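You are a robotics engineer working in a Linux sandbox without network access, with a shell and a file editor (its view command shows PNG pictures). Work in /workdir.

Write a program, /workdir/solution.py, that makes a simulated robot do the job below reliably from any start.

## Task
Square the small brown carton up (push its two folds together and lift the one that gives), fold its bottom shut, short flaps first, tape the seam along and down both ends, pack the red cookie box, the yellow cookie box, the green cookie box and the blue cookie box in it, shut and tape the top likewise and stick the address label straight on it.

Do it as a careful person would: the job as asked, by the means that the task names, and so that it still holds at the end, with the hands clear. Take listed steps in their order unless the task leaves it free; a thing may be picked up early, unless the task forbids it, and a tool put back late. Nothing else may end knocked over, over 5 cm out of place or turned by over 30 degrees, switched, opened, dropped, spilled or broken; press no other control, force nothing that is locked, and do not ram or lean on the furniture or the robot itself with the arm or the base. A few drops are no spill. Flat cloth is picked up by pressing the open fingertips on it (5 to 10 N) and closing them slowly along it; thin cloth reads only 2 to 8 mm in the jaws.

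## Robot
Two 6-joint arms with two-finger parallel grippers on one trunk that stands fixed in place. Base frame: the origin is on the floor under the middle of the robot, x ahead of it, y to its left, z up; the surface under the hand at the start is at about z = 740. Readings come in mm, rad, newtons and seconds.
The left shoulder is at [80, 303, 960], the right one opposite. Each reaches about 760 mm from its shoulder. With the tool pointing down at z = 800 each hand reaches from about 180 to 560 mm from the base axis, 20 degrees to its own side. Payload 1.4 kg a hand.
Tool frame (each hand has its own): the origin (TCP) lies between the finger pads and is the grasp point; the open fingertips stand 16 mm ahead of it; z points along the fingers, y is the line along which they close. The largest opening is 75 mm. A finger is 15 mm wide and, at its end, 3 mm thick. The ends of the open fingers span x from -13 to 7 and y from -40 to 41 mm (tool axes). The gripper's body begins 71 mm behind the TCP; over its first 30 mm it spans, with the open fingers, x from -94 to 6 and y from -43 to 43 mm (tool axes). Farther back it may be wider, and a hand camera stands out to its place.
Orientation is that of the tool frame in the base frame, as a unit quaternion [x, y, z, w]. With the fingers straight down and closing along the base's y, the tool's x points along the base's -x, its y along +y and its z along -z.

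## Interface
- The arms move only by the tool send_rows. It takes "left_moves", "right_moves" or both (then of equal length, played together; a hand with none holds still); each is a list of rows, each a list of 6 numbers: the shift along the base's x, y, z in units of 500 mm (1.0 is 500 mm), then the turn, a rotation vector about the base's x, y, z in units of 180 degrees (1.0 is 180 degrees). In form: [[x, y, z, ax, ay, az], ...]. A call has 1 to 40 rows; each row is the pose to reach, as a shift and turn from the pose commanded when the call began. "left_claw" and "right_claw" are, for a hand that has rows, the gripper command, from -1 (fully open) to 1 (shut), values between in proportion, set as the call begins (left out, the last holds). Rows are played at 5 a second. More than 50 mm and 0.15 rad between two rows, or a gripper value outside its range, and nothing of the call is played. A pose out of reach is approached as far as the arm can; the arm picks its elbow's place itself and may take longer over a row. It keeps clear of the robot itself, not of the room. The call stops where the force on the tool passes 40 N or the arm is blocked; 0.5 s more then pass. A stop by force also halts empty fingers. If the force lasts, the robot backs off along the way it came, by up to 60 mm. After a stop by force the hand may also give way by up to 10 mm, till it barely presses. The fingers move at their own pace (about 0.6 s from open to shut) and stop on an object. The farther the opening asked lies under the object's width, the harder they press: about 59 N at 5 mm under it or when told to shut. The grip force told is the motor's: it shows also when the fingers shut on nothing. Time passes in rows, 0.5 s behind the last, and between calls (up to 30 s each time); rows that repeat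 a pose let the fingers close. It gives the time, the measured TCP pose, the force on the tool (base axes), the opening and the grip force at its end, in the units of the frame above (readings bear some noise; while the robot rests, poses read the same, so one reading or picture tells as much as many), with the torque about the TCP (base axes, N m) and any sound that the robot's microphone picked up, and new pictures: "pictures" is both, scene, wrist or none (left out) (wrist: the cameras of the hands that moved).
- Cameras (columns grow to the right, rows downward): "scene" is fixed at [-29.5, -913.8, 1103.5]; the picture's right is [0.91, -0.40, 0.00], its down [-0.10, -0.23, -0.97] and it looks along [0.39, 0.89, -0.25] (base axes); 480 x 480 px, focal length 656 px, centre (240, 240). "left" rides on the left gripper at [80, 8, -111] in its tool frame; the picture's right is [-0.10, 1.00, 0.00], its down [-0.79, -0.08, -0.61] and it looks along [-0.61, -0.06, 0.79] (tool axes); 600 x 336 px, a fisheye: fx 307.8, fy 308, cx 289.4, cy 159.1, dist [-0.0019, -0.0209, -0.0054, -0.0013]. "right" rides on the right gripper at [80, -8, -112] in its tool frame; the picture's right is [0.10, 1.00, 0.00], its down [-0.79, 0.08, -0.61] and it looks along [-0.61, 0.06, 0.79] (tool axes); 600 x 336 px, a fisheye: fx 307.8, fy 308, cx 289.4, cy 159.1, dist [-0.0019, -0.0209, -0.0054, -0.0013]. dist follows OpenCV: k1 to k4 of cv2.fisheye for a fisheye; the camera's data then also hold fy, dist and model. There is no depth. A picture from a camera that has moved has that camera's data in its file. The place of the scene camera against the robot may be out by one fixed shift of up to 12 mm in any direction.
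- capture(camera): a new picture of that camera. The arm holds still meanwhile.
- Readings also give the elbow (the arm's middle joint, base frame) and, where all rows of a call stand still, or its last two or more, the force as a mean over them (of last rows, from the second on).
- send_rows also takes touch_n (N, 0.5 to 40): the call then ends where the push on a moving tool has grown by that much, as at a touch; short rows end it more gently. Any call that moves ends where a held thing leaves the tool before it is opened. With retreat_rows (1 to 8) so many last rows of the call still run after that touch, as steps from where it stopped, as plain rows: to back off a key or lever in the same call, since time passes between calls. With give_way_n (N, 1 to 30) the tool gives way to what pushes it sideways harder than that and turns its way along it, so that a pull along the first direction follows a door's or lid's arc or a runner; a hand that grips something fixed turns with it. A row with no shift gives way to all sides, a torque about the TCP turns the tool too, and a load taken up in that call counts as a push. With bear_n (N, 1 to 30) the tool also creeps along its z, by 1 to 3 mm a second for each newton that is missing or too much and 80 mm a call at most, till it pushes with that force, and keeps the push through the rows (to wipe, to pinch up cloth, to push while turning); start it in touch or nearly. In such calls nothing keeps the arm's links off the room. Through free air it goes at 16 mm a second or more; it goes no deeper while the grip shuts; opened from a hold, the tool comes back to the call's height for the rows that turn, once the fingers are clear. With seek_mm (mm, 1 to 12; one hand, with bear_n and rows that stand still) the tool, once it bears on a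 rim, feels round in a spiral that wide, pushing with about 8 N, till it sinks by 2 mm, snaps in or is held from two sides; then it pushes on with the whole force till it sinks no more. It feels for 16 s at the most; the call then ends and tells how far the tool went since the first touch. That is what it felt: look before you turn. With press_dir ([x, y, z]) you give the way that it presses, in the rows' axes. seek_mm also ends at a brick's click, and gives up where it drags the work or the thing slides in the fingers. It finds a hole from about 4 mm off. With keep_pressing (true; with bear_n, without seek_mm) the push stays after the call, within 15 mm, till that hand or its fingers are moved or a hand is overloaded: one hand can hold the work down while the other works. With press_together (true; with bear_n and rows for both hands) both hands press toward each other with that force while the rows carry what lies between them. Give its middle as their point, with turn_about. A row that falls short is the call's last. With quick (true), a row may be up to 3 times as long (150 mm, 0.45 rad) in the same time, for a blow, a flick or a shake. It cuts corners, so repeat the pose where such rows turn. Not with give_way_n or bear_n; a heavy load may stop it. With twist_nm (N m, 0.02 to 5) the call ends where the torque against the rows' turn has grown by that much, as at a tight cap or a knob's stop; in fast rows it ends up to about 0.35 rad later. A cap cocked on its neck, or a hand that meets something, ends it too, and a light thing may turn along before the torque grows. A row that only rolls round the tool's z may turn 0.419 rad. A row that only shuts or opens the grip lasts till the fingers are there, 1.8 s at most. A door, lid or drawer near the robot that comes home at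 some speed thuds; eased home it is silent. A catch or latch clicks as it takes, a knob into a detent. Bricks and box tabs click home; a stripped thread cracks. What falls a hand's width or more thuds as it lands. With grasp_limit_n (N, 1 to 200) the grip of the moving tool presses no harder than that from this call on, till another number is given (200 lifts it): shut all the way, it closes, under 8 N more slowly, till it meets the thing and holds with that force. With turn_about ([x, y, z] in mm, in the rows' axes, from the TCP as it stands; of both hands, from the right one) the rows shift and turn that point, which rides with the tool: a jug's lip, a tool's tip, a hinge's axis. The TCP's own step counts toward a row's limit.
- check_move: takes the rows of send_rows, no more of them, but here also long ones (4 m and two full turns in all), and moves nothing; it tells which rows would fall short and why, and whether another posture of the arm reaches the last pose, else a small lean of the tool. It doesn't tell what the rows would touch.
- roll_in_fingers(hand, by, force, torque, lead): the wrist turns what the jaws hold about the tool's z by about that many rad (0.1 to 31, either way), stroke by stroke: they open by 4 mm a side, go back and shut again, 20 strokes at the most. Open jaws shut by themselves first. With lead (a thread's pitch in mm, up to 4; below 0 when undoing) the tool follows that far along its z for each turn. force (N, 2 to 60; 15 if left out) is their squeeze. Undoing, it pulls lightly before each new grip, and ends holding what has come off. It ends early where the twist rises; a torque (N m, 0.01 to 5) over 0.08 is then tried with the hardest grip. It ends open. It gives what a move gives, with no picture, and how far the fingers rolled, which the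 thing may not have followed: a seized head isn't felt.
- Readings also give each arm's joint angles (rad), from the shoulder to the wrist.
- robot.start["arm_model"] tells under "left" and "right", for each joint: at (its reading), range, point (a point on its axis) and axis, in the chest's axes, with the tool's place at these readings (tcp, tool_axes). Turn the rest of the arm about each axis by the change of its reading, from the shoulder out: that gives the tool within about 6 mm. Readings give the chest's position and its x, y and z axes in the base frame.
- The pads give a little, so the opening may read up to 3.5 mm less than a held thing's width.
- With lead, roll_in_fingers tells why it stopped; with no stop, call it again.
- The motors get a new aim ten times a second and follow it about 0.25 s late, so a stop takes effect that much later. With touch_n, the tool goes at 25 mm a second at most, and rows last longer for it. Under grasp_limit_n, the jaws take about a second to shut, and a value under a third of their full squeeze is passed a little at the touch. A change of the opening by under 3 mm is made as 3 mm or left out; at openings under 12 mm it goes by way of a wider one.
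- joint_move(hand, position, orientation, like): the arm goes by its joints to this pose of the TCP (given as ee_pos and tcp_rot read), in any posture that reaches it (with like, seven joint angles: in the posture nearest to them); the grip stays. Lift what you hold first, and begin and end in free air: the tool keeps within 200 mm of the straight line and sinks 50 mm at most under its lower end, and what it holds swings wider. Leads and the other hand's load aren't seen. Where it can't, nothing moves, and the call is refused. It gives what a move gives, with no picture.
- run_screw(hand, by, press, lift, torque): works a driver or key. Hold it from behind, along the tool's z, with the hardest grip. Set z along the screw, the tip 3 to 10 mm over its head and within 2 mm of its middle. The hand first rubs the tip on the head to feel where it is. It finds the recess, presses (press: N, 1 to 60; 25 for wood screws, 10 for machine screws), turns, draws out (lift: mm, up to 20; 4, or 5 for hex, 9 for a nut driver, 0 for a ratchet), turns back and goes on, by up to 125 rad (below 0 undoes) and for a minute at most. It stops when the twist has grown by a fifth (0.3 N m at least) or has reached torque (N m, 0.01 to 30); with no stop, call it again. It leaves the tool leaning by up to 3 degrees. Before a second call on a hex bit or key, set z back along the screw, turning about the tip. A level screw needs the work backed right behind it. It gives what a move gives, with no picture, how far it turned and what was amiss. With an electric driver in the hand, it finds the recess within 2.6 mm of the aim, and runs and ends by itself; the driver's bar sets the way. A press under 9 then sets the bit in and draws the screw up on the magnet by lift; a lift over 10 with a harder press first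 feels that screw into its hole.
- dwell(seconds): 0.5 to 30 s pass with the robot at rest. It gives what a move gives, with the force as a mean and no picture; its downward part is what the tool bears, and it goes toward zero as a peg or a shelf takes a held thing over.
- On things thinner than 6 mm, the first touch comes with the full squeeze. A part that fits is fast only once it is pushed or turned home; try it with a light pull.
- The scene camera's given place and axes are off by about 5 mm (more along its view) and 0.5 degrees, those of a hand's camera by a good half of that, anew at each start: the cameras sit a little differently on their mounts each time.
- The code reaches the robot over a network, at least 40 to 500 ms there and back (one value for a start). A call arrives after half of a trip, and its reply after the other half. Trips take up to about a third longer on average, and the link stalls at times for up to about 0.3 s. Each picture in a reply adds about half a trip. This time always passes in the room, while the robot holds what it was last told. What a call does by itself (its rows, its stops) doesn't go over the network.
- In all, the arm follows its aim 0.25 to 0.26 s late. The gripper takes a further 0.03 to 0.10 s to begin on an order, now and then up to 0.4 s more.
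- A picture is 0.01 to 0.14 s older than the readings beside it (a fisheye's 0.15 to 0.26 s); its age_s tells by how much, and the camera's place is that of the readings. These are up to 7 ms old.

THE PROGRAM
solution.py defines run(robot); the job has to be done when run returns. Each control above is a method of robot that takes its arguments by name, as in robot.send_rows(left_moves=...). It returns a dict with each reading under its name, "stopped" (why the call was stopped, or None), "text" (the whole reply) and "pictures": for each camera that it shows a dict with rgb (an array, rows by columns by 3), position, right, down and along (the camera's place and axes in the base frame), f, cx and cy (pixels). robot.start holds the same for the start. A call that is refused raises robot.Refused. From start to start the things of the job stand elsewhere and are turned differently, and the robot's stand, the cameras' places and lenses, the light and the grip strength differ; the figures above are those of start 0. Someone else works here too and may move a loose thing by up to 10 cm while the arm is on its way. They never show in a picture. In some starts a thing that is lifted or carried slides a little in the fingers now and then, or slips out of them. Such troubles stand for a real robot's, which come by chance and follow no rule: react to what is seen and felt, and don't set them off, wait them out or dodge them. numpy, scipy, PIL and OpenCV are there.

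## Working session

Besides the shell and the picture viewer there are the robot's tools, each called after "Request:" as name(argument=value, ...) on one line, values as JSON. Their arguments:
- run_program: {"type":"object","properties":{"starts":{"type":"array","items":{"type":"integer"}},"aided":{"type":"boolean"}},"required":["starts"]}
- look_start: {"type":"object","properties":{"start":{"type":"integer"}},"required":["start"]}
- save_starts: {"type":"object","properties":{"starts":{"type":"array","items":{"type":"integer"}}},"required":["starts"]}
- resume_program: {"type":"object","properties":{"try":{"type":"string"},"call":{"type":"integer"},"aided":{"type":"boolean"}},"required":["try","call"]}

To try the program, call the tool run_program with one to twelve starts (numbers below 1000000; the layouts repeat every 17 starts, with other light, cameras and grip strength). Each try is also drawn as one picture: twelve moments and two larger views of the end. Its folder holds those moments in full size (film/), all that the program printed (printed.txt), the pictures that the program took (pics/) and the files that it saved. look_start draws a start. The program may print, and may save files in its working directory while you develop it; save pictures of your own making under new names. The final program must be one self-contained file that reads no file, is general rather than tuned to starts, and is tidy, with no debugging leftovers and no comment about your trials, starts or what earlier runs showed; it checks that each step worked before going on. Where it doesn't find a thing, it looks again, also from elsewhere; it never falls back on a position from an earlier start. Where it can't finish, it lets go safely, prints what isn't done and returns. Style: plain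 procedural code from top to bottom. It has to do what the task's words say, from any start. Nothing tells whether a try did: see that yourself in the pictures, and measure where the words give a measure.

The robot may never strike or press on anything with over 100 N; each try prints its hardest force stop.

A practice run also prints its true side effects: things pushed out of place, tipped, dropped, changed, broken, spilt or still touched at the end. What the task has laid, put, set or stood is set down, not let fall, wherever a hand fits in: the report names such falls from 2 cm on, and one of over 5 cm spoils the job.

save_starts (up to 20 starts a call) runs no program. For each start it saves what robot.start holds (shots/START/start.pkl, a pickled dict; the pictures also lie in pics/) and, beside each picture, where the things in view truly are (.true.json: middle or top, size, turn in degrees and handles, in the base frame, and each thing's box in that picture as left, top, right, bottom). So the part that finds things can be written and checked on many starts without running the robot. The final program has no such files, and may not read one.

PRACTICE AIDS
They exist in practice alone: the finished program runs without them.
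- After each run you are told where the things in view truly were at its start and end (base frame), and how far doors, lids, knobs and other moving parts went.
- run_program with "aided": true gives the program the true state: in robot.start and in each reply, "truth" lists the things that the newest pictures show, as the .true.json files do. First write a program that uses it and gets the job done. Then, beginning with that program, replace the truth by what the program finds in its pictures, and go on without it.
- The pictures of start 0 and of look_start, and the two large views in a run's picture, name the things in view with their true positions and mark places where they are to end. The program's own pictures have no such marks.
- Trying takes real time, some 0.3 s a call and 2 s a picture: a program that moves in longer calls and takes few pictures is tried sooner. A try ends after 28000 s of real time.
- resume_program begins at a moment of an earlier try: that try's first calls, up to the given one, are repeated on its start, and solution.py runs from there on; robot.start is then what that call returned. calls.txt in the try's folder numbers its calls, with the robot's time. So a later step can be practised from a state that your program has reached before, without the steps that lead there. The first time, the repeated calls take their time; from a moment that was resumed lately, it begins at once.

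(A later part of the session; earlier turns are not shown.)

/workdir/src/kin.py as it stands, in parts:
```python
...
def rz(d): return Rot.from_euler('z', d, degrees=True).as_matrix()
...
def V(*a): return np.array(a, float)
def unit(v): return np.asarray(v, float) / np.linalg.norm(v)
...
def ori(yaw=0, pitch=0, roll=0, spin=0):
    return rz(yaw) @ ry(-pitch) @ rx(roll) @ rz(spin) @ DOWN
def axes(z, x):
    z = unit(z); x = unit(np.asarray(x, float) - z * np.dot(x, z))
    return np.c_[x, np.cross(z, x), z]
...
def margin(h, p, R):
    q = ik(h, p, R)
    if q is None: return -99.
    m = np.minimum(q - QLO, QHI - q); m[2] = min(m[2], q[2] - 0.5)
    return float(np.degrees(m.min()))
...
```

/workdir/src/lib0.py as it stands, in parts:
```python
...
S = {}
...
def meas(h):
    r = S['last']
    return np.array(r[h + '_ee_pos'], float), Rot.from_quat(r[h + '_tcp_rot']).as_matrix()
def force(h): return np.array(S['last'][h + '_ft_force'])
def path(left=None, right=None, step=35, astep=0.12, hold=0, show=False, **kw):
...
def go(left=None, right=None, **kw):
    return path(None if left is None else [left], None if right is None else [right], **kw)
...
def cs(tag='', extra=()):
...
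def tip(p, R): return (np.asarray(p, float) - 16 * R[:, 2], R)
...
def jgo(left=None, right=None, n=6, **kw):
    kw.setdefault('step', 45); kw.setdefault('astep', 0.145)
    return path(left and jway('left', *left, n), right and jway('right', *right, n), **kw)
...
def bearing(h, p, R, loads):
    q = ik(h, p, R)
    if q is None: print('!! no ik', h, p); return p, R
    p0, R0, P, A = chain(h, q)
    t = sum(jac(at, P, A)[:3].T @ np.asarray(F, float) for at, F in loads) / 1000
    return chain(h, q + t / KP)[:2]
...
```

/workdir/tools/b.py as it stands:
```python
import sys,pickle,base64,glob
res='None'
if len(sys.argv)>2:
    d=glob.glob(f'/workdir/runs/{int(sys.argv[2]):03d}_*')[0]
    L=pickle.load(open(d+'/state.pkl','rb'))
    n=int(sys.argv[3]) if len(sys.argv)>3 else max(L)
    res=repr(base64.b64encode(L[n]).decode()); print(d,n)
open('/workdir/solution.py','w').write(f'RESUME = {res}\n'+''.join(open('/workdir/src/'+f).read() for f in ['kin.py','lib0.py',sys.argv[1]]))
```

```bash
cd /workdir; sed -n '/^def main/,$p' runs/009_start0/solution.py; sed -n '/^def main/,$p' runs/008_start0/solution.py;  sed -n '/^def main/,$p' runs/010_start0/solution.py; cat runs/010_start0/printed.txt | cut -c1-160 | head -30; sed -n '/^def main/,$p' runs/013_start0/solution.py
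```

```text
def main():
    c=V(353,88,741); a=-100
    u=rz(a)@V(1,0,0)
    A=c-100*u; B=c+250*u; H=c+100*u
    A[2]=B[2]=H[2]=740
    RL=ori(a+90,0,-35); RR=ori(a+90,0,0)
    def at(th,F,ro=0,out=0,**k):
        t=np.radians(th); RR=ori(a+90,0,ro)
        Bp=H+(u*np.cos(t)+Z*np.sin(t))*150; d=unit(A-Bp)
        go(left=loaded('left',*tip(A-0*u+Z*-6,RL),F*u),right=loaded('right',*tip(Bp+(5+out)*u-8*Z,RR),F*d),hold=2,step=15,**k); cs('cmd %d'%th)
    for th,F in ((35,5),(45,4),(60,3),(75,3),(90,3)): at(th,F,0 if th<70 else -10,show=th in(60,90),pictures='both' if th==90 else 'none')
    for th in (80,70,60,50): at(th,0,-10,show=th==50)
    for th in (75,90,105,120): at(th,3,-10 if th<100 else -25,show=th==120)
    for th in (110,100,90,80,70): at(th,0,-25 if th>95 else -10,show=th==70)
    go(right=tip(H+u*120+Z*142,RR),step=10,hold=2,pictures='scene'); cs()
    call('dwell',seconds=20); cs()
def main():
    c=V(*S['T']['c']['centre']); a=S['T']['c']['yaw']
    u=rz(a)@V(1,0,0)
    A=c-100*u; B=c+250*u; H=c+100*u
    A[2]=B[2]=H[2]=740
    RL=ori(a+90,0,-35); RR=ori(a+90,0,0)
    go(left=tip(A-15*u+Z*40,RL),right=tip(B+15*u+Z*40,RR),left_claw=1,right_claw=1,pictures='both')
    go(left=tip(A-15*u+Z*-6,RL),right=tip(B+15*u+Z*-6,RR),hold=1)
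    for F,dz in ((10,-4),(18,10),(18,25)):
        go(left=loaded('left',*tip(A-3*u+Z*-6,RL),F*u),right=loaded('right',*tip(B+3*u+Z*dz,RR),-F*u),hold=3); cs()
    for th,F,ro in ((20,10,5),(30,6,10),(45,4,20),(60,3,30),(75,2,35),(90,1,35)):
        t=np.radians(th); RR=ori(a+90,0,ro)
        go(left=loaded('left',*tip(A-3*u+Z*-6,RL),F*u),right=loaded('right',*tip(H+(u*np.cos(t)+Z*np.sin(t))*150+3*u-6*Z,RR),-F*u),hold=2,show=th in (45,90),pictures='both' if th in (45,90) else 'none'); cs()
    go(right=tip(H+u*60+Z*142,RR),step=10,hold=2,pictures='scene'); cs()
    call('dwell',seconds=5); cs()
def main():
    c=V(353,88,741); a=-100
    u=rz(a)@V(1,0,0)
    A=c-100*u; B=c+250*u; H=c+100*u
    A[2]=B[2]=H[2]=740
    RL=ori(a+90,0,-35); RR=ori(a+90,0,0)
    def at(th,r,ro=0,**k):
        t=np.radians(th); RR=ori(a+90,15,ro)
        Bp=H+(u*np.cos(t)+Z*np.sin(t))*r
        go(right=tip(Bp+5*u,RR),hold=2,step=15,**k); cs('cmd %d'%th)
    go(right=tip(H+u*60+Z*150,RR),hold=2); cs()
    go(right=tip(H+u*150+Z*150,RR),hold=2,pictures='scene'); cs()
    call('dwell',seconds=20); cs()
    go(right=tip(H+u*170+Z*100,RR),hold=2); cs()
    go(right=tip(H+u*170+Z*60,ori(a+90,15,35)),hold=2); cs()
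    at(40,135,35); at(60,135,35,show=True); at(90,130,30,show=True,pictures='both')
    at(105,130,30,show=True)
    at(120,130,30,show=True,pictures='both')
#12  c [352, 88, 752] y-101 t5 th=68.3 
#13  c [351, 82, 741] y-101 t0 th=37.7 
#14  c [351, 82, 741] y-101 t0 th=37.7 
#15  c [351, 82, 741] y-101 t0 th=37.7 
#16  c [351, 82, 741] y-101 t0 th=37.7 
#17 cmd 40 c [351, 82, 742] y-101 t0 th=45.5 
#18 r at [314.3 -94.3 863.7] err [-3.8 -4.  -5.9] [-0.5  0.9 -0. ] F [ 0.8 -0.7 -1. ] op 0.0
#18 cmd 60 c [351, 82, 743] y-101 t1 th=62.7 
#19 r at [328.3 -28.7 881.7] err [-1.5 -6.  -1.7] [-0.5  0.3  0.3] F [-1.  -2.2  0.2] op 0.0
#19 cmd 90 c [352, 81, 751] y-101 t4 th=89.5 
#20 r at [327.1 -11.4 866.2] err [ -8.6 -21.9 -12.8] [-4.1  2.2 -0.2] F [-2.  -6.   0.3] op 0.0
#20 cmd 105 c [349, 81, 747] y-102 t2 th=100.4 
#21 r at [325.5   9.3 845.5] err [-15.6 -32.1 -20.5] [-6.6  3.9 -0.2] F [-2.9 -5.   0.6] op 0.0
#21 cmd 120 c [336, 57, 751] y-105 t6 th=131.3 Lt=1 
calls 21
def main():
    cs('now')
    p,R=meas('right'); print(p)
    go(right=(p+V(-5,-40,40),R),step=8,hold=2); cs()
    go(right=(p+V(-20,-110,70),R),step=8,hold=2,pictures='scene'); cs()
    p,R=meas('left')
    go(left=(p+V(0,40,80),R),step=12,hold=2,pictures='scene'); cs()
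    call('dwell',seconds=10); cs()
    print({k:v for k,v in S['now'].items() if k in('c','c inside')})
```

```bash
cd /workdir; cat > src/p1.py <<'E'
def main():
    c=V(*S['T']['c']['centre']); a=S['T']['c']['yaw']
    u=rz(a)@V(1,0,0)
    A=c-100*u; H=c+100*u
    A[2]=740; H[2]=743
    RL=ori(a+90,0,-35); RR=ori(a+90,12,30)
    def B(th):
        t=np.radians(th); du=max(-3,(3-11*np.cos(t))/max(np.sin(t),.3))
        return H+(u*np.cos(t)+Z*np.sin(t))*150+(du-12)*u-4*Z
    def right(th,F,aim=0):
        b=B(th); d=unit(A+aim*u-b)
        return bearing('right',*tip(b,RR),[(b,F*d)])
    def left(F): return bearing('left',*tip(A-3*u-4*Z,RL),[(A,F*u)])
    go(left=tip(A-15*u+Z*40,RL),right=tip(B(2)+18*u+Z*40,RR),left_claw=1,right_claw=1-28/37.5)
    go(left=tip(A-15*u+Z*-4,RL),right=tip(B(2)+18*u-Z*2,RR),hold=1,pictures='scene'); cs('down')
    for th,F in ((2,8),(6,12),(12,12),(22,8),(35,6),(50,5),(70,5),(90,5)):
        go(left=left(F*(1 if th<50 else .5)),right=right(th,F,max(0,th-30)*2),hold=2,step=15,pictures='scene' if th in (12,90) else 'none',show=th in (12,90)); cs('cmd %d'%th)
    go(left=tip(A-60*u+Z*70,RL),hold=1); cs('left off')
    go(left=tip(A-200*u+Z*170,ori(a+90,0,0)),hold=1); cs('left off')
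    for th,F in ((105,5),(120,4),(135,3),(150,3)):
        go(right=right(th,F,130),hold=2,step=15,pictures='scene' if th in (150,) else 'none',show=th in (150,)); cs('cmd %d'%th)
    for th in (135,120,105,90,80):
        go(right=right(th,0),hold=1,step=15); cs('cmd %d'%th)
    go(right=tip(B(80)+40*u+30*Z,RR),hold=1,pictures='scene'); cs()
E
python3 tools/b.py p1.py
```

```text
(no output)
```

Request:
run_program(starts=[0], aided=true)

```text
start 0: the program ran to its end; ended at 33 s after 22 calls; force stops 0; side effects: none; picture: runs/021_start0/film.png
truly, at the start (base frame, mm): small brown carton middle [350.0, 84.0, 741.0], turned -99.0 degrees; red cookie box middle [305.0, 311.0, 759.0], turned -77.0 degrees; small brown carton inside top [306.0, 91.0, 818.0], turned -99.0 degrees; yellow cookie box middle [413.0, 425.0, 759.0], turned -144.0 degrees; green cookie box middle [437.0, 292.0, 759.0], turned -54.0 degrees; blue cookie box middle [534.0, 454.0, 759.0], turned 179.0 degrees; address label middle [371.0, -434.0, 815.0], turned -90.0 degrees; small brown carton back bottom flap middle [239.0, -50.0, 750.0], turned to 0.0 degrees (shut 90.0, open 0.0); small brown carton back wall middle [326.0, -64.0, 750.0], turned to 178.0 degrees (shut 90.0, open 0.0); small brown carton right wall middle [322.0, -89.0, 744.0], turned to 2.0 degrees (shut 90.0, open 0.0); small brown carton front bottom flap middle [263.0, 98.0, 741.0], turned to 0.0 degrees (shut 90.0, open 0.0); small brown carton left bottom flap middle [271.0, 122.0, 748.0], turned to 0.0 degrees (shut 90.0, open 0.0); small brown carton left wall middle [354.0, 108.0, 748.0], turned to 2.0 degrees (shut 90.0, open 0.0); small brown carton back top flap middle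 [413.0, -78.0, 750.0], turned to 0.0 degrees (shut 90.0, open 0.0); small brown carton right top flap middle [405.0, -103.0, 744.0], turned to -0.0 degrees (shut 90.0, open 0.0); small brown carton front top flap middle [437.0, 70.0, 741.0], turned to 0.0 degrees (shut 90.0, open 0.0)
truly, at the end (base frame, mm): small brown carton middle [345.0, 57.0, 742.0], turned -99.0 degrees; red cookie box middle [305.0, 311.0, 759.0], turned -77.0 degrees; small brown carton inside top [301.0, 63.0, 818.0], turned -99.0 degrees; yellow cookie box middle [413.0, 425.0, 759.0], turned -144.0 degrees; green cookie box middle [437.0, 292.0, 759.0], turned -54.0 degrees; blue cookie box middle [534.0, 454.0, 759.0], turned 179.0 degrees; address label middle [371.0, -434.0, 815.0], turned -90.0 degrees; small brown carton back wall middle [322.0, -92.0, 750.0], turned to 178.0 degrees (shut 90.0, open 0.0); small brown carton right wall middle [319.0, -117.0, 744.0], turned to 2.0 degrees (shut 90.0, open 0.0); small brown carton back bottom flap middle [236.0, -78.0, 750.0], turned to 0.0 degrees (shut 90.0, open 0.0); small brown carton back top flap middle [409.0, -105.0, 750.0], turned to 0.0 degrees (shut 90.0, open 0.0); small brown carton right top flap middle [402.0, -129.0, 744.0], turned to 0.0 degrees (shut 90.0, open 0.0); small brown carton left wall middle [349.0, 81.0, 748.0], turned to 2.0 degrees (shut 90.0, open 0.0); small brown carton front bottom flap middle [258.0, 70.0, 742.0], turned to 0.0 degrees (shut 90.0, open 0.0); small brown carton front top flap middle [432.0, 43.0, 742.0], turned to -0.0 degrees (shut 90.0, open 0.0); small brown carton left bottom flap middle [265.0, 94.0, 748.0], turned to 0.0 degrees (shut 90.0, open 0.0)
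truly, parts that move: small brown carton back bottom flap turns from 90 (shut) to 0 (open) degrees: 0 at the start, 0 to 0 on the way, 0 at the end; small brown carton back wall turns from 90 (shut) to 0 (open) degrees: 178 at the start, 177.9 to 178 on the way, 178 at the end; small brown carton right wall turns from 90 (shut) to 0 (open) degrees: 2 at the start, 2 to 2.1 on the way, 2 at the end; small brown carton front bottom flap turns from 90 (shut) to 0 (open) degrees: 0 at the start, 0 to 0 on the way, 0 at the end; small brown carton left bottom flap turns from 90 (shut) to 0 (open) degrees: 0 at the start, 0 to 0 on the way, 0 at the end; small brown carton left wall turns from 90 (shut) to 0 (open) degrees: 2 at the start, 2 to 2.1 on the way, 2 at the end; small brown carton back top flap turns from 90 (shut) to 0 (open) degrees: 0 at the start, 0 to 0 on the way, 0 at the end; small brown carton right top flap turns from 90 (shut) to 0 (open) degrees: -0 at the start, -0 to -0 on the way, 0 at the end
#2 down c [350, 84, 741] y-99 t0 th=2 
#3 cmd 2 c [351, 87, 742] y-99 t0 th=2 
#4 cmd 6 c [352, 87, 741] y-100 t0 th=2.1 
#5 l at [358.7 158.4 769.9] err [6.2 2.  1.4] [ 0.9 -1.8 -0.5] F [ 0.  -0.1 -0.3] op 0.0
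#5 r at [ 321.7 -119.   805.9] err [-1.9 -4.1 -4.6] [-1.4  0.5 -0.2] F [ 1.3 -0.2  0.1] op 27.8
#5 cmd 12 c [345, 57, 742] y-99 t0 th=2 
#6 cmd 22 c [345, 57, 742] y-99 t0 th=2 
#7 cmd 35 c [345, 57, 742] y-99 t0 th=2 
#8 cmd 50 c [345, 57, 742] y-99 t0 th=2 
#9 cmd 70 c [345, 57, 742] y-99 t0 th=2 
#10 l at [363.5 183.7 755.5] err [-1.  -2.7  2.8] [-0.7  0.   0.1] F [ 0.4 -0.8  0. ] op 0.0
#10 r at [325.5 -18.1 890.7] err [ 0.1 -1.5  0.3] [ 0.4 -0.2  0.3] F [-0.9 -1.4 -0.1] op 27.8
#10 cmd 90 c [345, 57, 742] y-99 t0 th=2 
#11 left off c [345, 57, 742] y-99 t0 th=2 
#12 left off c [345, 57, 742] y-99 t0 th=2 
#13 cmd 105 c [345, 57, 742] y-99 t0 th=2 
#14 cmd 120 c [345, 57, 742] y-99 t0 th=2 
#15 cmd 135 c [345, 57, 742] y-99 t0 th=2 
#16 r at [337.2  70.1 810.6] err [-2.1 -3.9  2.4] [0.2 0.1 0.3] F [-1.6 -1.9  0.7] op 27.8
#16 cmd 150 c [345, 57, 742] y-99 t0 th=2 
#17 cmd 135 c [345, 57, 742] y-99 t0 th=2 
#18 cmd 120 c [345, 57, 742] y-99 t0 th=2 
#19 cmd 105 c [345, 57, 742] y-99 t0 th=2 
#20 cmd 90 c [345, 57, 742] y-99 t0 th=2 
#21 cmd 80 c [345, 57, 742] y-99 t0 th=2 
#22  c [345, 57, 742] y-99 t0 th=2 
calls 22
```

```bash
cd /workdir; python3 tools/v.py -c 4 -s 0.9 0 1 f2 f3; cat runs/008_start0/printed.txt | cut -c1-150 | head -12
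```

```text
/workdir/runs/021_start0 ['002_scene', '005_scene', '011_scene', '018_scene', '025_scene'] (2016, 432)
#3  c [353, 88, 741] y-100 t0 th=2 
#4  c [353, 88, 741] y-100 t0 th=4.4 
#5  c [353, 88, 741] y-100 t0 th=10.3 
#6  c [353, 88, 741] y-100 t0 th=18.8 
#7  c [352, 88, 741] y-100 t0 th=27.9 
#8 l at [372.2 195.1 754. ] err [ 9.7 13.8  0.8] [ 2.  -2.   0.7] F [1.4 6.6 4.3] op 0.0
#8 r at [ 314.  -129.3  852.2] err [-10.3 -17.7 -10.7] [-5.1  2.5 -0.5] F [ 0.5 -3.8  1.3] op 0.0
#8  c [353, 88, 742] y-101 t0 th=43.9 
#9  c [353, 88, 743] y-101 t0 th=59.8 
#10  c [354, 90, 767] y-100 t14 th=52.8 
#11 l at [372.5 195.6 753.7] err [6.2 4.2 5.1] [-0.3 -0.7  1. ] F [1.3 2.6 4.3] op 0.0
#11 r at [331.1 -29.3 899.2] err [-2.8 -6.1 -0.5] [-0.4  0.7 -0. ] F [-2.1 -2.8  0.3] op 0.0
```

View /workdir/view/a.png

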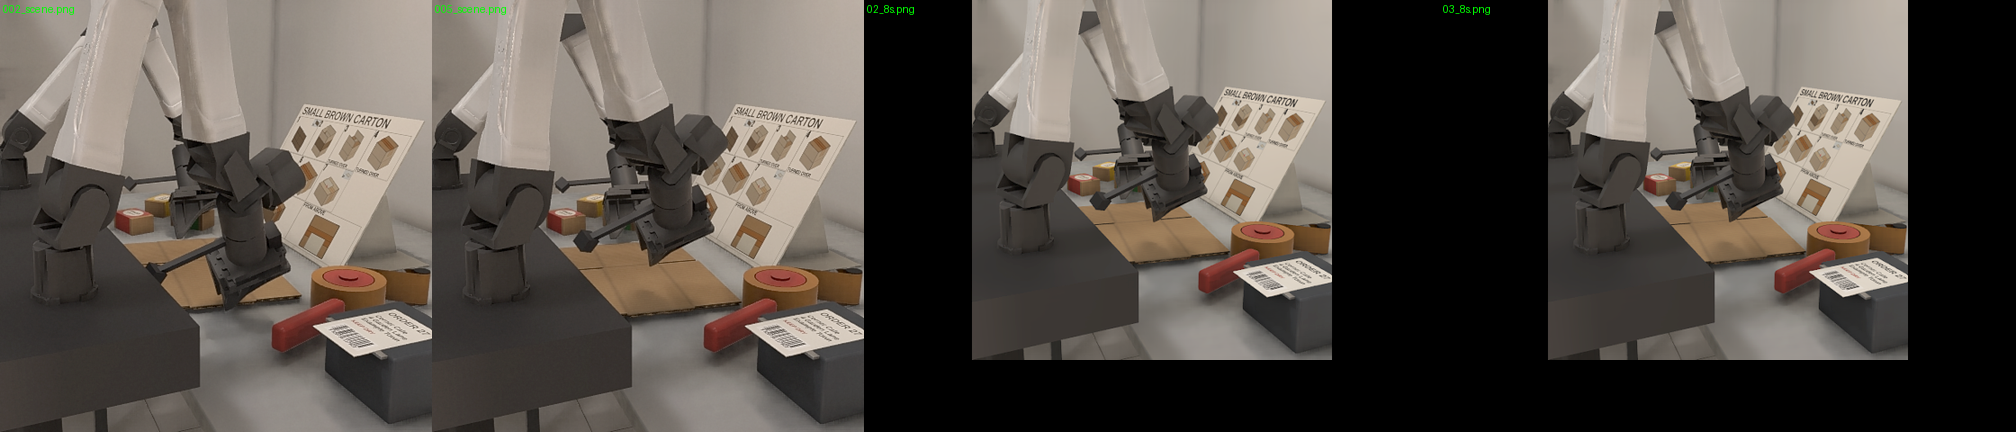

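```bash
cd /workdir; cat > src/p1.py <<'E'
def main():
    c=V(*S['T']['c']['centre']); a=S['T']['c']['yaw']
    u=rz(a)@V(1,0,0)
    A=c-100*u; H=c+100*u
    A[2]=740; H[2]=743
    RL=ori(a+90,0,-35); RR=ori(a+90,12,30)
    def B(th):
        t=np.radians(th); du=max(-3,(3-11*np.cos(t))/max(np.sin(t),.3))
        return H+(u*np.cos(t)+Z*np.sin(t))*150+(du-12)*u-4*Z
    def right(th,F,aim=0):
        b=B(th); d=unit(A+aim*u-b)
        return bearing('right',*tip(b,RR),[(b,F*d)])
    def left(F): return bearing('left',*tip(A-3*u-4*Z,RL),[(A,F*u)])
    def rep():
        p,R=meas('right'); t=p+16*R[:,2]; o=t+14*R[:,1]*np.sign(R[:,1]@u); i=2*t-o
        c=V(*S['now']['c']['centre'])
        print('   outer u %.1f z %.1f inner u %.1f z %.1f'%((o-c)@u,o[2],(i-c)@u,i[2]),'F',force('right'),force('left'))
    rep()
    for th,F in ((1,4),(1,8),(1,14),(2.5,14),(4,14),(5.5,14),(7,14),(9,14)):
        go(left=left(F),right=right(th,F),hold=2,step=15,pictures='both' if th in (4,) else 'none'); cs('cmd %d'%th); rep()
E
python3 tools/b.py p1.py 21 2
```

```text
/workdir/runs/021_start0 2
```

Request:
resume_program(try="021_start0", call=2, aided=true)

```text
start 0: the program ran to its end; ended at 14 s after 8 calls; force stops 0; side effects: post carton is still touched; post carton right is still touched; post carton back is still touched; post carton left is still touched; picture: runs/022_start0/film.png
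truly, at the start (base frame, mm): small brown carton middle [350.0, 84.0, 741.0], turned -99.0 degrees; red cookie box middle [305.0, 311.0, 759.0], turned -77.0 degrees; small brown carton inside top [306.0, 91.0, 818.0], turned -99.0 degrees; yellow cookie box middle [413.0, 425.0, 759.0], turned -144.0 degrees; green cookie box middle [437.0, 292.0, 759.0], turned -54.0 degrees; blue cookie box middle [534.0, 454.0, 759.0], turned 179.0 degrees; address label middle [371.0, -434.0, 815.0], turned -90.0 degrees; small brown carton back bottom flap middle [239.0, -50.0, 750.0], turned to 0.0 degrees (shut 90.0, open 0.0); small brown carton back wall middle [326.0, -64.0, 750.0], turned to 178.0 degrees (shut 90.0, open 0.0); small brown carton right wall middle [322.0, -89.0, 744.0], turned to 2.0 degrees (shut 90.0, open 0.0); small brown carton front bottom flap middle [263.0, 98.0, 741.0], turned to 0.0 degrees (shut 90.0, open 0.0); small brown carton left bottom flap middle [271.0, 122.0, 748.0], turned to 0.0 degrees (shut 90.0, open 0.0); small brown carton left wall middle [354.0, 108.0, 748.0], turned to 2.0 degrees (shut 90.0, open 0.0); small brown carton back top flap middle [413.0, -78.0, 750.0], turned to 0.0 degrees (shut 90.0, open 0.0); small brown carton right top flap middle [405.0, -103.0, 744.0], turned to -0.0 degrees (shut 90.0, open 0.0); small brown carton front top flap middle [437.0, 70.0, 741.0], turned to 0.0 degrees (shut 90.0, open 0.0)
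truly, at the end (base frame, mm): small brown carton middle [350.0, 87.0, 741.0], turned -100.0 degrees; red cookie box middle [305.0, 311.0, 759.0], turned -77.0 degrees; small brown carton inside top [306.0, 95.0, 818.0], turned -100.0 degrees; yellow cookie box middle [413.0, 425.0, 759.0], turned -144.0 degrees; green cookie box middle [437.0, 292.0, 759.0], turned -54.0 degrees; blue cookie box middle [534.0, 454.0, 759.0], turned 179.0 degrees; address label middle [371.0, -434.0, 815.0], turned -90.0 degrees; small brown carton right wall middle [321.0, -85.0, 751.0], turned to 7.0 degrees (shut 90.0, open 0.0); small brown carton left wall middle [354.0, 113.0, 754.0], turned to 7.0 degrees (shut 90.0, open 0.0); small brown carton back wall middle [325.0, -60.0, 763.0], turned to 173.0 degrees (shut 90.0, open 0.0); small brown carton right bottom flap middle [237.0, -71.0, 751.0], turned to -0.0 degrees (shut 90.0, open 0.0); small brown carton right top flap middle [404.0, -99.0, 751.0], turned to -0.0 degrees (shut 90.0, open 0.0); small brown carton left bottom flap middle [271.0, 127.0, 754.0], turned to 0.0 degrees (shut 90.0, open 0.0); small brown carton left top flap middle [438.0, 98.0, 754.0], turned to 0.0 degrees (shut 90.0, open 0.0); small brown carton back bottom flap middle [238.0, -45.0, 763.0], turned to 0.0 degrees (shut 90.0, open 0.0); small brown carton back top flap middle [412.0, -74.0, 763.0], turned to 0.0 degrees (shut 90.0, open 0.0)
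truly, parts that move: small brown carton back bottom flap turns from 90 (shut) to 0 (open) degrees: 0 at the start, 0 to 0 on the way, 0 at the end; small brown carton back wall turns from 90 (shut) to 0 (open) degrees: 178 at the start, 173 to 178 on the way, 173 at the end; small brown carton right wall turns from 90 (shut) to 0 (open) degrees: 2 at the start, 2 to 7 on the way, 7 at the end; small brown carton front bottom flap turns from 90 (shut) to 0 (open) degrees: 0 at the start, 0 to 0 on the way, 0 at the end; small brown carton left bottom flap turns from 90 (shut) to 0 (open) degrees: 0 at the start, 0 to 0 on the way, 0 at the end; small brown carton left wall turns from 90 (shut) to 0 (open) degrees: 2 at the start, 2 to 7 on the way, 7 at the end; small brown carton back top flap turns from 90 (shut) to 0 (open) degrees: 0 at the start, 0 to 0 on the way, 0 at the end; small brown carton right top flap turns from 90 (shut) to 0 (open) degrees: -0 at the start, -0 to -0 on the way, -0 at the end
   outer u 264.5 z 737.0 inner u 240.2 z 750.6 F [-0.1 -0.2  1.1] [-0.6  2.3  3.8]
#3 cmd 1 c [351, 87, 741] y-99 t0 th=2 
   outer u 251.8 z 737.7 inner u 227.8 z 751.7 F [-1.4 -5.9  3.8] [1.2 6.6 3.6]
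#4 cmd 1 c [351, 87, 741] y-99 t0 th=2 
   outer u 251.1 z 737.8 inner u 227.0 z 751.9 F [ -2.  -10.9   4. ] [1.6 8.8 2.9]
#5 cmd 1 c [351, 87, 741] y-99 t0 th=2 
   outer u 249.7 z 738.6 inner u 225.8 z 752.8 F [ -2.8 -15.8   2.9] [ 2.6 15.3  2.2]
#6 cmd 2 c [351, 87, 741] y-99 t0 th=2 
   outer u 249.8 z 738.5 inner u 225.8 z 752.7 F [ -2.3 -14.8   0.5] [ 2.8 14.9  2.7]
#7 cmd 4 c [350, 87, 741] y-99 t0 th=2.6 
   outer u 249.5 z 739.8 inner u 225.6 z 754.0 F [ -2.1 -14.2  -1.2] [ 2.2 14.5  4.2]
#8 cmd 5 c [350, 87, 741] y-100 t0 th=4 
   outer u 249.4 z 743.8 inner u 225.3 z 757.8 F [ -2.4 -13.7  -1.6] [ 2.8 14.4  2.4]
#9 cmd 7 c [350, 87, 741] y-100 t0 th=5.1 
   outer u 249.0 z 746.8 inner u 224.9 z 760.8 F [ -2.5 -13.4  -0.7] [ 3.3 12.7  2.7]
#10 cmd 9 c [350, 87, 741] y-100 t0 th=7 
   outer u 249.0 z 751.9 inner u 224.9 z 765.7 F [ -2.5 -11.2  -0.5] [ 2.6 12.5  2.1]
calls 10
```

```bash
cd /workdir; cat > src/p1.py <<'E'
def main():
    c=V(350,87,741); a=-100
    u=rz(a)@V(1,0,0)
    A=c-100*u; H=c+100*u
    A[2]=740; H[2]=743
    RL=ori(a+90,0,-35); RR=ori(a+90,12,30)
    def B(th):
        t=np.radians(th); du=max(-3,(3-11*np.cos(t))/max(np.sin(t),.3))
        return H+(u*np.cos(t)+Z*np.sin(t))*150+(du-12)*u-4*Z
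    def right(th,F,aim=0):
        b=B(th); d=unit(A+aim*u-b)
        return bearing('right',*tip(b,RR),[(b,F*d)])
    def left(F): return bearing('left',*tip(A-3*u-4*Z,RL),[(A,F*u)])
    for th,F in ((14,12),(22,9),(35,7),(50,5),(70,5),(90,5)):
        go(left=left(F*(1 if th<50 else .5)),right=right(th,F,max(0,th-30)*2),hold=2,step=8,pictures='scene' if th in (90,) else 'none',show=th in (90,)); cs('cmd %d'%th)
    go(left=tip(A-60*u+Z*70,RL),hold=1); cs('left off')
    go(left=tip(A-200*u+Z*170,ori(a+90,0,0)),hold=1); cs('left off')
    for th,F in ((105,5),(120,4),(135,3),(150,3)):
        go(right=right(th,F,130),hold=2,step=15,pictures='scene' if th in (150,) else 'none',show=th in (150,)); cs('cmd %d'%th)
    for th in (135,120,105,90,80):
        go(right=right(th,0),hold=1,step=15); cs('cmd %d'%th)
    go(right=tip(B(80)+40*u+30*Z,RR),hold=1,pictures='scene'); cs()
E
python3 tools/b.py p1.py 22 10
```

```text
/workdir/runs/022_start0 10
```

Request:
resume_program(try="022_start0", call=10, aided=true)

```text
start 0: the program ran to its end; ended at 42 s after 18 calls; force stops 0; side effects: none; picture: runs/023_start0/film.png
truly, at the start (base frame, mm): small brown carton middle [350.0, 84.0, 741.0], turned -99.0 degrees; red cookie box middle [305.0, 311.0, 759.0], turned -77.0 degrees; small brown carton inside top [306.0, 91.0, 818.0], turned -99.0 degrees; yellow cookie box middle [413.0, 425.0, 759.0], turned -144.0 degrees; green cookie box middle [437.0, 292.0, 759.0], turned -54.0 degrees; blue cookie box middle [534.0, 454.0, 759.0], turned 179.0 degrees; address label middle [371.0, -434.0, 815.0], turned -90.0 degrees; small brown carton back bottom flap middle [239.0, -50.0, 750.0], turned to 0.0 degrees (shut 90.0, open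 0.0); small brown carton back wall middle [326.0, -64.0, 750.0], turned to 178.0 degrees (shut 90.0, open 0.0); small brown carton right wall middle [322.0, -89.0, 744.0], turned to 2.0 degrees (shut 90.0, open 0.0); small brown carton front bottom flap middle [263.0, 98.0, 741.0], turned to 0.0 degrees (shut 90.0, open 0.0); small brown carton left bottom flap middle [271.0, 122.0, 748.0], turned to 0.0 degrees (shut 90.0, open 0.0); small brown carton left wall middle [354.0, 108.0, 748.0], turned to 2.0 degrees (shut 90.0, open 0.0); small brown carton back top flap middle [413.0, -78.0, 750.0], turned to 0.0 degrees (shut 90.0, open 0.0); small brown carton right top flap middle [405.0, -103.0, 744.0], turned to -0.0 degrees (shut 90.0, open 0.0); small brown carton front top flap middle [437.0, 70.0, 741.0], turned to 0.0 degrees (shut 90.0, open 0.0)
truly, at the end (base frame, mm): small brown carton middle [375.0, 306.0, 741.0], turned -100.0 degrees; red cookie box middle [336.0, 458.0, 759.0], turned -97.0 degrees; small brown carton inside top [331.0, 314.0, 818.0], turned -100.0 degrees; yellow cookie box middle [409.0, 460.0, 759.0], turned -129.0 degrees; green cookie box middle [473.0, 418.0, 759.0], turned -12.0 degrees; blue cookie box middle [538.0, 462.0, 759.0], turned 171.0 degrees; address label middle [371.0, -434.0, 815.0], turned -90.0 degrees; small brown carton left wall middle [381.0, 343.0, 785.0], turned to 32.8 degrees (shut 90.0, open 0.0); small brown carton left top flap middle [465.0, 328.0, 785.0], turned to 0.2 degrees (shut 90.0, open 0.0); small brown carton left bottom flap middle [298.0, 359.0, 785.0], turned to 0.1 degrees (shut 90.0, open 0.0); small brown carton front top flap middle [461.0, 290.0, 742.0], turned to 0.0 degrees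 (shut 90.0, open 0.0); small brown carton front bottom flap middle [288.0, 322.0, 742.0], turned to 0.7 degrees (shut 90.0, open 0.0); small brown carton back wall middle [352.0, 182.0, 826.0], turned to 147.2 degrees (shut 90.0, open 0.0); small brown carton back top flap middle [439.0, 166.0, 826.0], turned to 0.0 degrees (shut 90.0, open 0.0); small brown carton back bottom flap middle [266.0, 198.0, 826.0], turned to 0.0 degrees (shut 90.0, open 0.0); small brown carton right wall middle [345.0, 145.0, 782.0], turned to 32.8 degrees (shut 90.0, open 0.0)
truly, parts that move: small brown carton back bottom flap turns from 90 (shut) to 0 (open) degrees: 0 at the start, 0 to 0 on the way, 0 at the end; small brown carton back wall turns from 90 (shut) to 0 (open) degrees: 178 at the start, 89 to 178 on the way, 147.2 at the end; small brown carton right wall turns from 90 (shut) to 0 (open) degrees: 2 at the start, 2 to 91 on the way, 32.8 at the end; small brown carton front bottom flap turns from 90 (shut) to 0 (open) degrees: 0 at the start, 0 to 0.7 on the way, 0.7 at the end; small brown carton left bottom flap turns from 90 (shut) to 0 (open) degrees: 0 at the start, 0 to 0.1 on the way, 0.1 at the end; small brown carton left wall turns from 90 (shut) to 0 (open) degrees: 2 at the start, 2 to 91 on the way, 32.8 at the end; small brown carton back top flap turns from 90 (shut) to 0 (open) degrees: 0 at the start, 0 to 0 on the way, 0 at the end; small brown carton right top flap turns from 90 (shut) to 0 (open) degrees: -0 at the start, -0 to -0 on the way, -0 at the end
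#11 cmd 14 c [350, 88, 741] y-100 t0 th=11.5 
#12 cmd 22 c [348, 88, 741] y-101 t0 th=18.2 
#13 cmd 35 c [341, 89, 741] y-99 t0 th=34.7 
#14 cmd 50 c [340, 89, 742] y-98 t1 th=52.7 
#15 cmd 70 c [340, 88, 744] y-98 t1 th=72.7 
#16 l at [368.8 195.2 754.1] err [2.7 6.2 1.4] [ 0.9 -1.  -0.1] F [-0.4  1.5  0.5] op 0.0
#16 r at [325.3 -16.7 893.1] err [ 1.5 -3.3  2.8] [ 0.1 -0.5 -0.2] F [-2.  -1.7  0.7] op 28.2
#16 cmd 90 c [340, 88, 743] y-98 t1 th=91 
#17 left off c [347, 154, 748] y-98 t4 th=60.1 
#18 left off c [347, 154, 748] y-98 t4 th=60.1 
#19 cmd 105 c [349, 179, 742] y-99 t0 th=63.3 
#20 cmd 120 c [358, 230, 741] y-99 t0 th=52.8 
#21 cmd 135 c [368, 276, 741] y-100 t0 th=40.6 
#22 r at [335.3  69.3 807.9] err [-4.  -7.6  0. ] [-0.8  0.7 -0.1] F [-2.6 -2.4  1.1] op 27.8
#22 cmd 150 c [374, 306, 742] y-100 t0 th=25.2 
#23 cmd 135 c [375, 306, 741] y-100 t0 th=32.8 
#24 cmd 120 c [375, 306, 741] y-100 t0 th=32.8 
#25 cmd 105 c [375, 306, 741] y-100 t0 th=32.8 
#26 cmd 90 c [375, 306, 741] y-100 t0 th=32.8 
#27 cmd 80 c [375, 306, 741] y-100 t0 th=32.8 
#28  c [375, 306, 741] y-100 t0 th=32.8 
calls 28
```

```bash
cd /workdir; cat > src/p1.py <<'E'
def main():
    c=V(340,88,741); a=-98
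    u=rz(a)@V(1,0,0)
    A=c-100*u; H=c+100*u
    A[2]=740; H[2]=743
    RL=ori(a+90,0,-35); RR=ori(a+90,12,30)
    def B(th):
        t=np.radians(th); du=max(-3,(3-11*np.cos(t))/max(np.sin(t),.3))
        return H+(u*np.cos(t)+Z*np.sin(t))*150+(du-12)*u-4*Z
    def right(th,h,f,dz=0):
        b=B(th)
        return bearing('right',*tip(b-dz*Z,RR),[(b,-h*u-f*Z)])
    for f in (6,10):
        go(right=right(96,3,f,5),hold=2,step=8,show=True); cs('down')
    go(left=tip(A-60*u+Z*70,RL),hold=1); cs('left off')
    go(left=tip(A-200*u+Z*170,ori(a+90,0,0)),hold=1); cs('left off')
    for th,h,f in ((108,1.5,8),(120,1,6),(135,1,4),(150,.5,3)):
        go(right=right(th,h,f,4),hold=2,step=10,pictures='scene' if th in (150,) else 'none',show=True); cs('cmd %d'%th)
    for th in (135,120,105,90,80):
        go(right=right(th,0,0),hold=1,step=15); cs('cmd %d'%th)
    go(right=tip(B(80)+40*u+30*Z,RR),hold=1,pictures='scene'); cs()
E
python3 tools/b.py p1.py 23 16
```

```text
/workdir/runs/023_start0 16
```

Request:
resume_program(try="023_start0", call=16, aided=true)

```text
start 0: the program ran to its end; ended at 46 s after 14 calls; force stops 0; side effects: none; picture: runs/024_start0/film.png
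truly, at the start (base frame, mm): small brown carton middle [350.0, 84.0, 741.0], turned -99.0 degrees; red cookie box middle [305.0, 311.0, 759.0], turned -77.0 degrees; small brown carton inside top [306.0, 91.0, 818.0], turned -99.0 degrees; yellow cookie box middle [413.0, 425.0, 759.0], turned -144.0 degrees; green cookie box middle [437.0, 292.0, 759.0], turned -54.0 degrees; blue cookie box middle [534.0, 454.0, 759.0], turned 179.0 degrees; address label middle [371.0, -434.0, 815.0], turned -90.0 degrees; small brown carton back bottom flap middle [239.0, -50.0, 750.0], turned to 0.0 degrees (shut 90.0, open 0.0); small brown carton back wall middle [326.0, -64.0, 750.0], turned to 178.0 degrees (shut 90.0, open 0.0); small brown carton right wall middle [322.0, -89.0, 744.0], turned to 2.0 degrees (shut 90.0, open 0.0); small brown carton front bottom flap middle [263.0, 98.0, 741.0], turned to 0.0 degrees (shut 90.0, open 0.0); small brown carton left bottom flap middle [271.0, 122.0, 748.0], turned to 0.0 degrees (shut 90.0, open 0.0); small brown carton left wall middle [354.0, 108.0, 748.0], turned to 2.0 degrees (shut 90.0, open 0.0); small brown carton back top flap middle [413.0, -78.0, 750.0], turned to 0.0 degrees (shut 90.0, open 0.0); small brown carton right top flap middle [405.0, -103.0, 744.0], turned to -0.0 degrees (shut 90.0, open 0.0); small brown carton front top flap middle [437.0, 70.0, 741.0], turned to 0.0 degrees (shut 90.0, open 0.0)
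truly, at the end (base frame, mm): small brown carton middle [344.0, 116.0, 741.0], turned -98.0 degrees; red cookie box middle [306.0, 314.0, 759.0], turned -78.0 degrees; small brown carton inside top [300.0, 122.0, 818.0], turned -98.0 degrees; green cookie box middle [438.0, 297.0, 759.0], turned -52.0 degrees; blue cookie box middle [534.0, 454.0, 759.0], turned 179.0 degrees; address label middle [371.0, -434.0, 815.0], turned -90.0 degrees; small brown carton right wall middle [330.0, 10.0, 818.0], turned to 86.1 degrees (shut 90.0, open 0.0); small brown carton right bottom flap middle [246.0, 22.0, 818.0], turned to -0.0 degrees (shut 90.0, open 0.0); small brown carton right top flap middle [413.0, -1.0, 818.0], turned to -0.0 degrees (shut 90.0, open 0.0); small brown carton back wall middle [343.0, 106.0, 894.0], turned to 93.9 degrees (shut 90.0, open 0.0); small brown carton back bottom flap middle [256.0, 118.0, 894.0], turned to 0.0 degrees (shut 90.0, open 0.0); small brown carton left wall middle [357.0, 212.0, 818.0], turned to 86.1 degrees (shut 90.0, open 0.0); small brown carton back top flap middle [430.0, 94.0, 894.0], turned to 0.0 degrees (shut 90.0, open 0.0); small brown carton left bottom flap middle [273.0, 222.0, 818.0], turned to 1.0 degrees (shut 90.0, open 0.0); small brown carton left top flap middle [441.0, 199.0, 818.0], turned to 1.3 degrees (shut 90.0, open 0.0); small brown carton front bottom flap middle [257.0, 128.0, 742.0], turned to 1.2 degrees (shut 90.0, open 0.0)
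truly, parts that move: small brown carton back bottom flap turns from 90 (shut) to 0 (open) degrees: 0 at the start, 0 to 0 on the way, 0 at the end; small brown carton back wall turns from 90 (shut) to 0 (open) degrees: 178 at the start, 45 to 178 on the way, 93.9 at the end; small brown carton right wall turns from 90 (shut) to 0 (open) degrees: 2 at the start, 2 to 135 on the way, 86.1 at the end; small brown carton front bottom flap turns from 90 (shut) to 0 (open) degrees: 0 at the start, 0 to 1.3 on the way, 1.2 at the end; small brown carton left bottom flap turns from 90 (shut) to 0 (open) degrees: 0 at the start, 0 to 1 on the way, 1 at the end; small brown carton left wall turns from 90 (shut) to 0 (open) degrees: 2 at the start, 2 to 135 on the way, 86.1 at the end; small brown carton back top flap turns from 90 (shut) to 0 (open) degrees: 0 at the start, 0 to 0 on the way, 0 at the end; small brown carton right top flap turns from 90 (shut) to 0 (open) degrees: -0 at the start, -0 to -0 on the way, -0 at the end
#17 r at [325.8   1.5 890.7] err [ 8.6  1.3 10.2] [ 1.5 -2.  -0.5] F [-0.1 -2.2  1.3] op 28.0
#17 down c [339, 88, 743] y-99 t1 th=99.1 
#18 r at [326.8   1.6 889.2] err [19.  14.5 24.7] [ 4.9 -4.5 -0.4] F [-0.3 -1.1  4.8] op 28.2
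#18 down c [339, 88, 743] y-99 t1 th=99.7 
#19 left off c [337, 89, 742] y-97 t0 th=98.9 
#20 left off c [337, 89, 742] y-97 t0 th=98.8 Fb=1 
#21 r at [330.9  25.6 881.5] err [17.1 12.6 21. ] [ 4.7 -3.7 -0.7] F [ 0.7 -1.6  4.2] op 28.1
#21 cmd 108 c [337, 89, 741] y-97 t0 th=109.7 Fb=1 
#22 r at [332.5  50.3 868.5] err [11.5  8.5 15.2] [ 3.3 -2.4 -0.7] F [-0.6 -1.5  1.4] op 27.8
#22 cmd 120 c [337, 90, 741] y-98 t0 th=121.5 Fb=1 
#23 r at [333.5  75.1 847. ] err [4.6 1.4 9. ] [ 1.3 -0.8 -0. ] F [-1.  -1.5  1.3] op 27.8
#23 cmd 135 c [337, 91, 741] y-98 t0 th=135 Fb=1 
#24 r at [346.6 101.6 844.2] err [14.5 13.5 34.3] [ 4.9 -2.9 -0.3] F [-1.3 -3.5  7.6] op 27.6
#24 cmd 150 c [349, 120, 741] y-97 t0 th=135 Fb=1 
#25 cmd 135 c [344, 115, 741] y-98 t0 th=129.7 Fb=1 
#26 cmd 120 c [344, 116, 741] y-98 t0 th=113.7 Fb=1 
#27 cmd 105 c [344, 116, 741] y-98 t0 th=98.8 Fb=1 Lb=1 
#28 cmd 90 c [344, 116, 741] y-98 t0 th=86.2 Lb=1 Lt=1 
#29 cmd 80 c [344, 116, 741] y-98 t0 th=86.1 Lb=1 Lt=1 
#30  c [344, 116, 741] y-98 t0 th=86.1 Lb=1 Lt=1 
calls 30
```

```bash
cd /workdir
cat > tools/sq.py <<'E'
import sys; sys.path.insert(0,'src')
from kin import *
Z=V(0,0,1)
def sq(h,mid,yaw,phi,beta,s,half=103):
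    u=rz(yaw)@V(1,0,0); v=np.cross(Z,u); n=u if h=='left' else -u
    d=-np.cos(np.radians(phi))*Z+np.sin(np.radians(phi))*v
    z=np.sin(np.radians(beta))*n+np.cos(np.radians(beta))*d
    R=axes(z,s*n)
    return mid-n*half-16*z,R
for mid,yaw in ((V(344,116,830),-98),(V(380,0,830),-90),(V(380,0,900),-90),(V(420,0,900),-90),(V(340,0,900),-90),(V(380,0,800),-90)):
  for beta in (45,55,65):
    for s in (1,-1):
        print(mid,beta,s,[[int(margin(h,*sq(h,mid,yaw,phi,beta,s))) for phi in (110,90,60,30,0,-20)] for h in ('left','right')])
E
python3 tools/sq.py
```

```text
[344. 116. 830.] 45 1 [[-82, -38, 22, 35, 36, 16], [-59, -42, -2, -12, -22, -24]]
[344. 116. 830.] 45 -1 [[-91, -67, 4, 8, 13, 13], [-52, -33, 15, 30, 48, 44]]
[344. 116. 830.] 55 1 [[-91, -28, 14, 28, 29, 13], [-54, -40, -10, -11, -25, -32]]
[344. 116. 830.] 55 -1 [[-80, -56, -14, -7, 2, 8], [-53, -38, 1, 24, 39, 38]]
[344. 116. 830.] 65 1 [[-64, -14, 11, 23, 20, 8], [-46, -35, -14, -13, -32, -44]]
[344. 116. 830.] 65 -1 [[-43, 2, -58, -30, -11, -1], [-53, -42, -11, 20, 32, 34]]
[380.   0. 830.] 45 1 [[-61, -42, 6, 19, 18, 19], [-61, -42, 6, 19, 18, 19]]
[380.   0. 830.] 45 -1 [[-69, -55, 3, 26, 45, 35], [-69, -55, 3, 26, 45, 35]]
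[380.   0. 830.] 55 1 [[-54, -34, 9, 21, 21, 21], [-54, -34, 9, 21, 21, 21]]
[380.   0. 830.] 55 -1 [[-67, -53, -1, 24, 34, 30], [-67, -53, -1, 24, 34, 30]]
[380.   0. 830.] 65 1 [[-46, -26, 12, 23, 22, 22], [-46, -26, 12, 23, 22, 22]]
[380.   0. 830.] 65 -1 [[-62, -48, -2, 25, 24, 21], [-62, -48, -2, 25, 24, 21]]
[380.   0. 900.] 45 1 [[-55, -28, 15, 19, 18, 19], [-55, -28, 15, 19, 18, 19]]
[380.   0. 900.] 45 -1 [[-66, -41, 9, 33, 45, 22], [-66, -41, 9, 33, 45, 22]]
[380.   0. 900.] 55 1 [[-46, -21, 20, 21, 21, 21], [-46, -21, 20, 21, 21, 21]]
[380.   0. 900.] 55 -1 [[-63, -39, 9, 31, 34, 28], [-63, -39, 9, 31, 34, 28]]
[380.   0. 900.] 65 1 [[-38, -13, 25, 23, 22, 22], [-38, -13, 25, 23, 22, 22]]
[380.   0. 900.] 65 -1 [[-57, -33, 12, 29, 24, 21], [-57, -33, 12, 29, 24, 21]]
[420.   0. 900.] 45 1 [[-44, -18, 23, 20, 19, 20], [-44, -18, 23, 20, 19, 20]]
[420.   0. 900.] 45 -1 [[-55, -29, 17, 42, 44, 15], [-55, -29, 17, 42, 44, 15]]
[420.   0. 900.] 55 1 [[-37, -11, 24, 22, 21, 22], [-37, -11, 24, 22, 21, 22]]
[420.   0. 900.] 55 -1 [[-51, -26, 18, 40, 34, 21], [-51, -26, 18, 40, 34, 21]]
[420.   0. 900.] 65 1 [[-29, -5, 25, 23, 23, 22], [-29, -5, 25, 23, 23, 22]]
[420.   0. 900.] 65 -1 [[-46, -22, 21, 28, 24, 21], [-46, -22, 21, 28, 24, 21]]
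[340.   0. 900.] 45 1 [[-68, -42, 6, 17, 17, 18], [-68, -42, 6, 17, 17, 18]]
[340.   0. 900.] 45 -1 [[-78, -58, 2, 26, 46, 28], [-78, -58, 2, 26, 46, 28]]
[340.   0. 900.] 55 1 [[-58, -32, 11, 20, 20, 20], [-58, -32, 11, 20, 20, 20]]
[340.   0. 900.] 55 -1 [[-76, -57, 1, 23, 35, 30], [-76, -57, 1, 23, 35, 30]]
[340.   0. 900.] 65 1 [[-48, -23, 17, 22, 21, 22], [-48, -23, 17, 22, 21, 22]]
[340.   0. 900.] 65 -1 [[-70, -49, 3, 21, 24, 21], [-70, -49, 3, 21, 24, 21]]
[380.   0. 800.] 45 1 [[-62, -45, -1, 19, 18, 19], [-62, -45, -1, 19, 18, 19]]
[380.   0. 800.] 45 -1 [[-68, -57, -8, 24, 45, 39], [-68, -57, -8, 24, 45, 39]]
[380.   0. 800.] 55 1 [[-56, -37, 2, 21, 21, 21], [-56, -37, 2, 21, 21, 21]]
[380.   0. 800.] 55 -1 [[-66, -55, -11, 23, 34, 30], [-66, -55, -11, 23, 34, 30]]
[380.   0. 800.] 65 1 [[-48, -29, 7, 23, 22, 22], [-48, -29, 7, 23, 22, 22]]
[380.   0. 800.] 65 -1 [[-63, -50, -10, 25, 24, 21], [-63, -50, -10, 25, 24, 21]]
```

```bash
cd /workdir; cat >> src/lib0.py <<'E'
def sqpose(h, mid, yaw, phi, beta, s, half=103, F=0):
    u = rz(yaw) @ V(1, 0, 0); v = np.cross(Z, u); n = u if h == 'left' else -u
    d = -np.cos(np.radians(phi)) * Z + np.sin(np.radians(phi)) * v
    b = np.radians(beta); z = np.sin(b) * n + np.cos(b) * d
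    R = axes(z, s * n); t = mid - n * (half + (7 if s > 0 else 13) * np.cos(b))
    return bearing(h, t - 16 * z, R, [(t, F * n)])
E
cat > src/p1.py <<'E'
def main():
    c=V(344,116,741); a=-98
    mid=V(344,116,836)
    def P(mid,a,phi,half=103,F=0): return dict(left=sqpose('left',mid,a,phi,50,1,half,F),right=sqpose('right',mid,a,phi,56,-1,half,F))
    def seq(L,**k): return path([x['left'] for x in L],[x['right'] for x in L],**k)
    jgo(**P(mid+Z*40,a,55,150),left_claw=-.8,right_claw=-.8); cs()
    seq([P(mid,a,55,130)],hold=1,pictures='scene',show=True); cs()
    seq([P(mid,a,55,103),P(mid,a,55,103,3),P(mid,a,55,103,6)],hold=2,step=10,show=True); cs()
    m2=V(380,30,915)
    seq([P(mid+Z*40,a,55,103,6),P(m2,-90,45,103,6)],hold=1,step=15,show=True,pictures='scene'); cs()
    seq([P(m2,-90,p,103,6) for p in (30,15,0,-15,-35)],hold=2,step=15,astep=.08,show=True,pictures='scene'); cs()
    print(S['now']['c'])
    seq([P(V(380,30,862),-90,-35,103,6)],hold=2,step=8,show=True,pictures='scene'); cs()
    seq([P(V(380,30,862),-90,-35,103,2),P(V(380,30,862),-90,-35,135)],hold=2,step=8,show=True,pictures='scene'); cs()
    print(S['now']['c'])
E
python3 tools/b.py p1.py 24 30
```

```text
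/workdir/runs/024_start0 30
```

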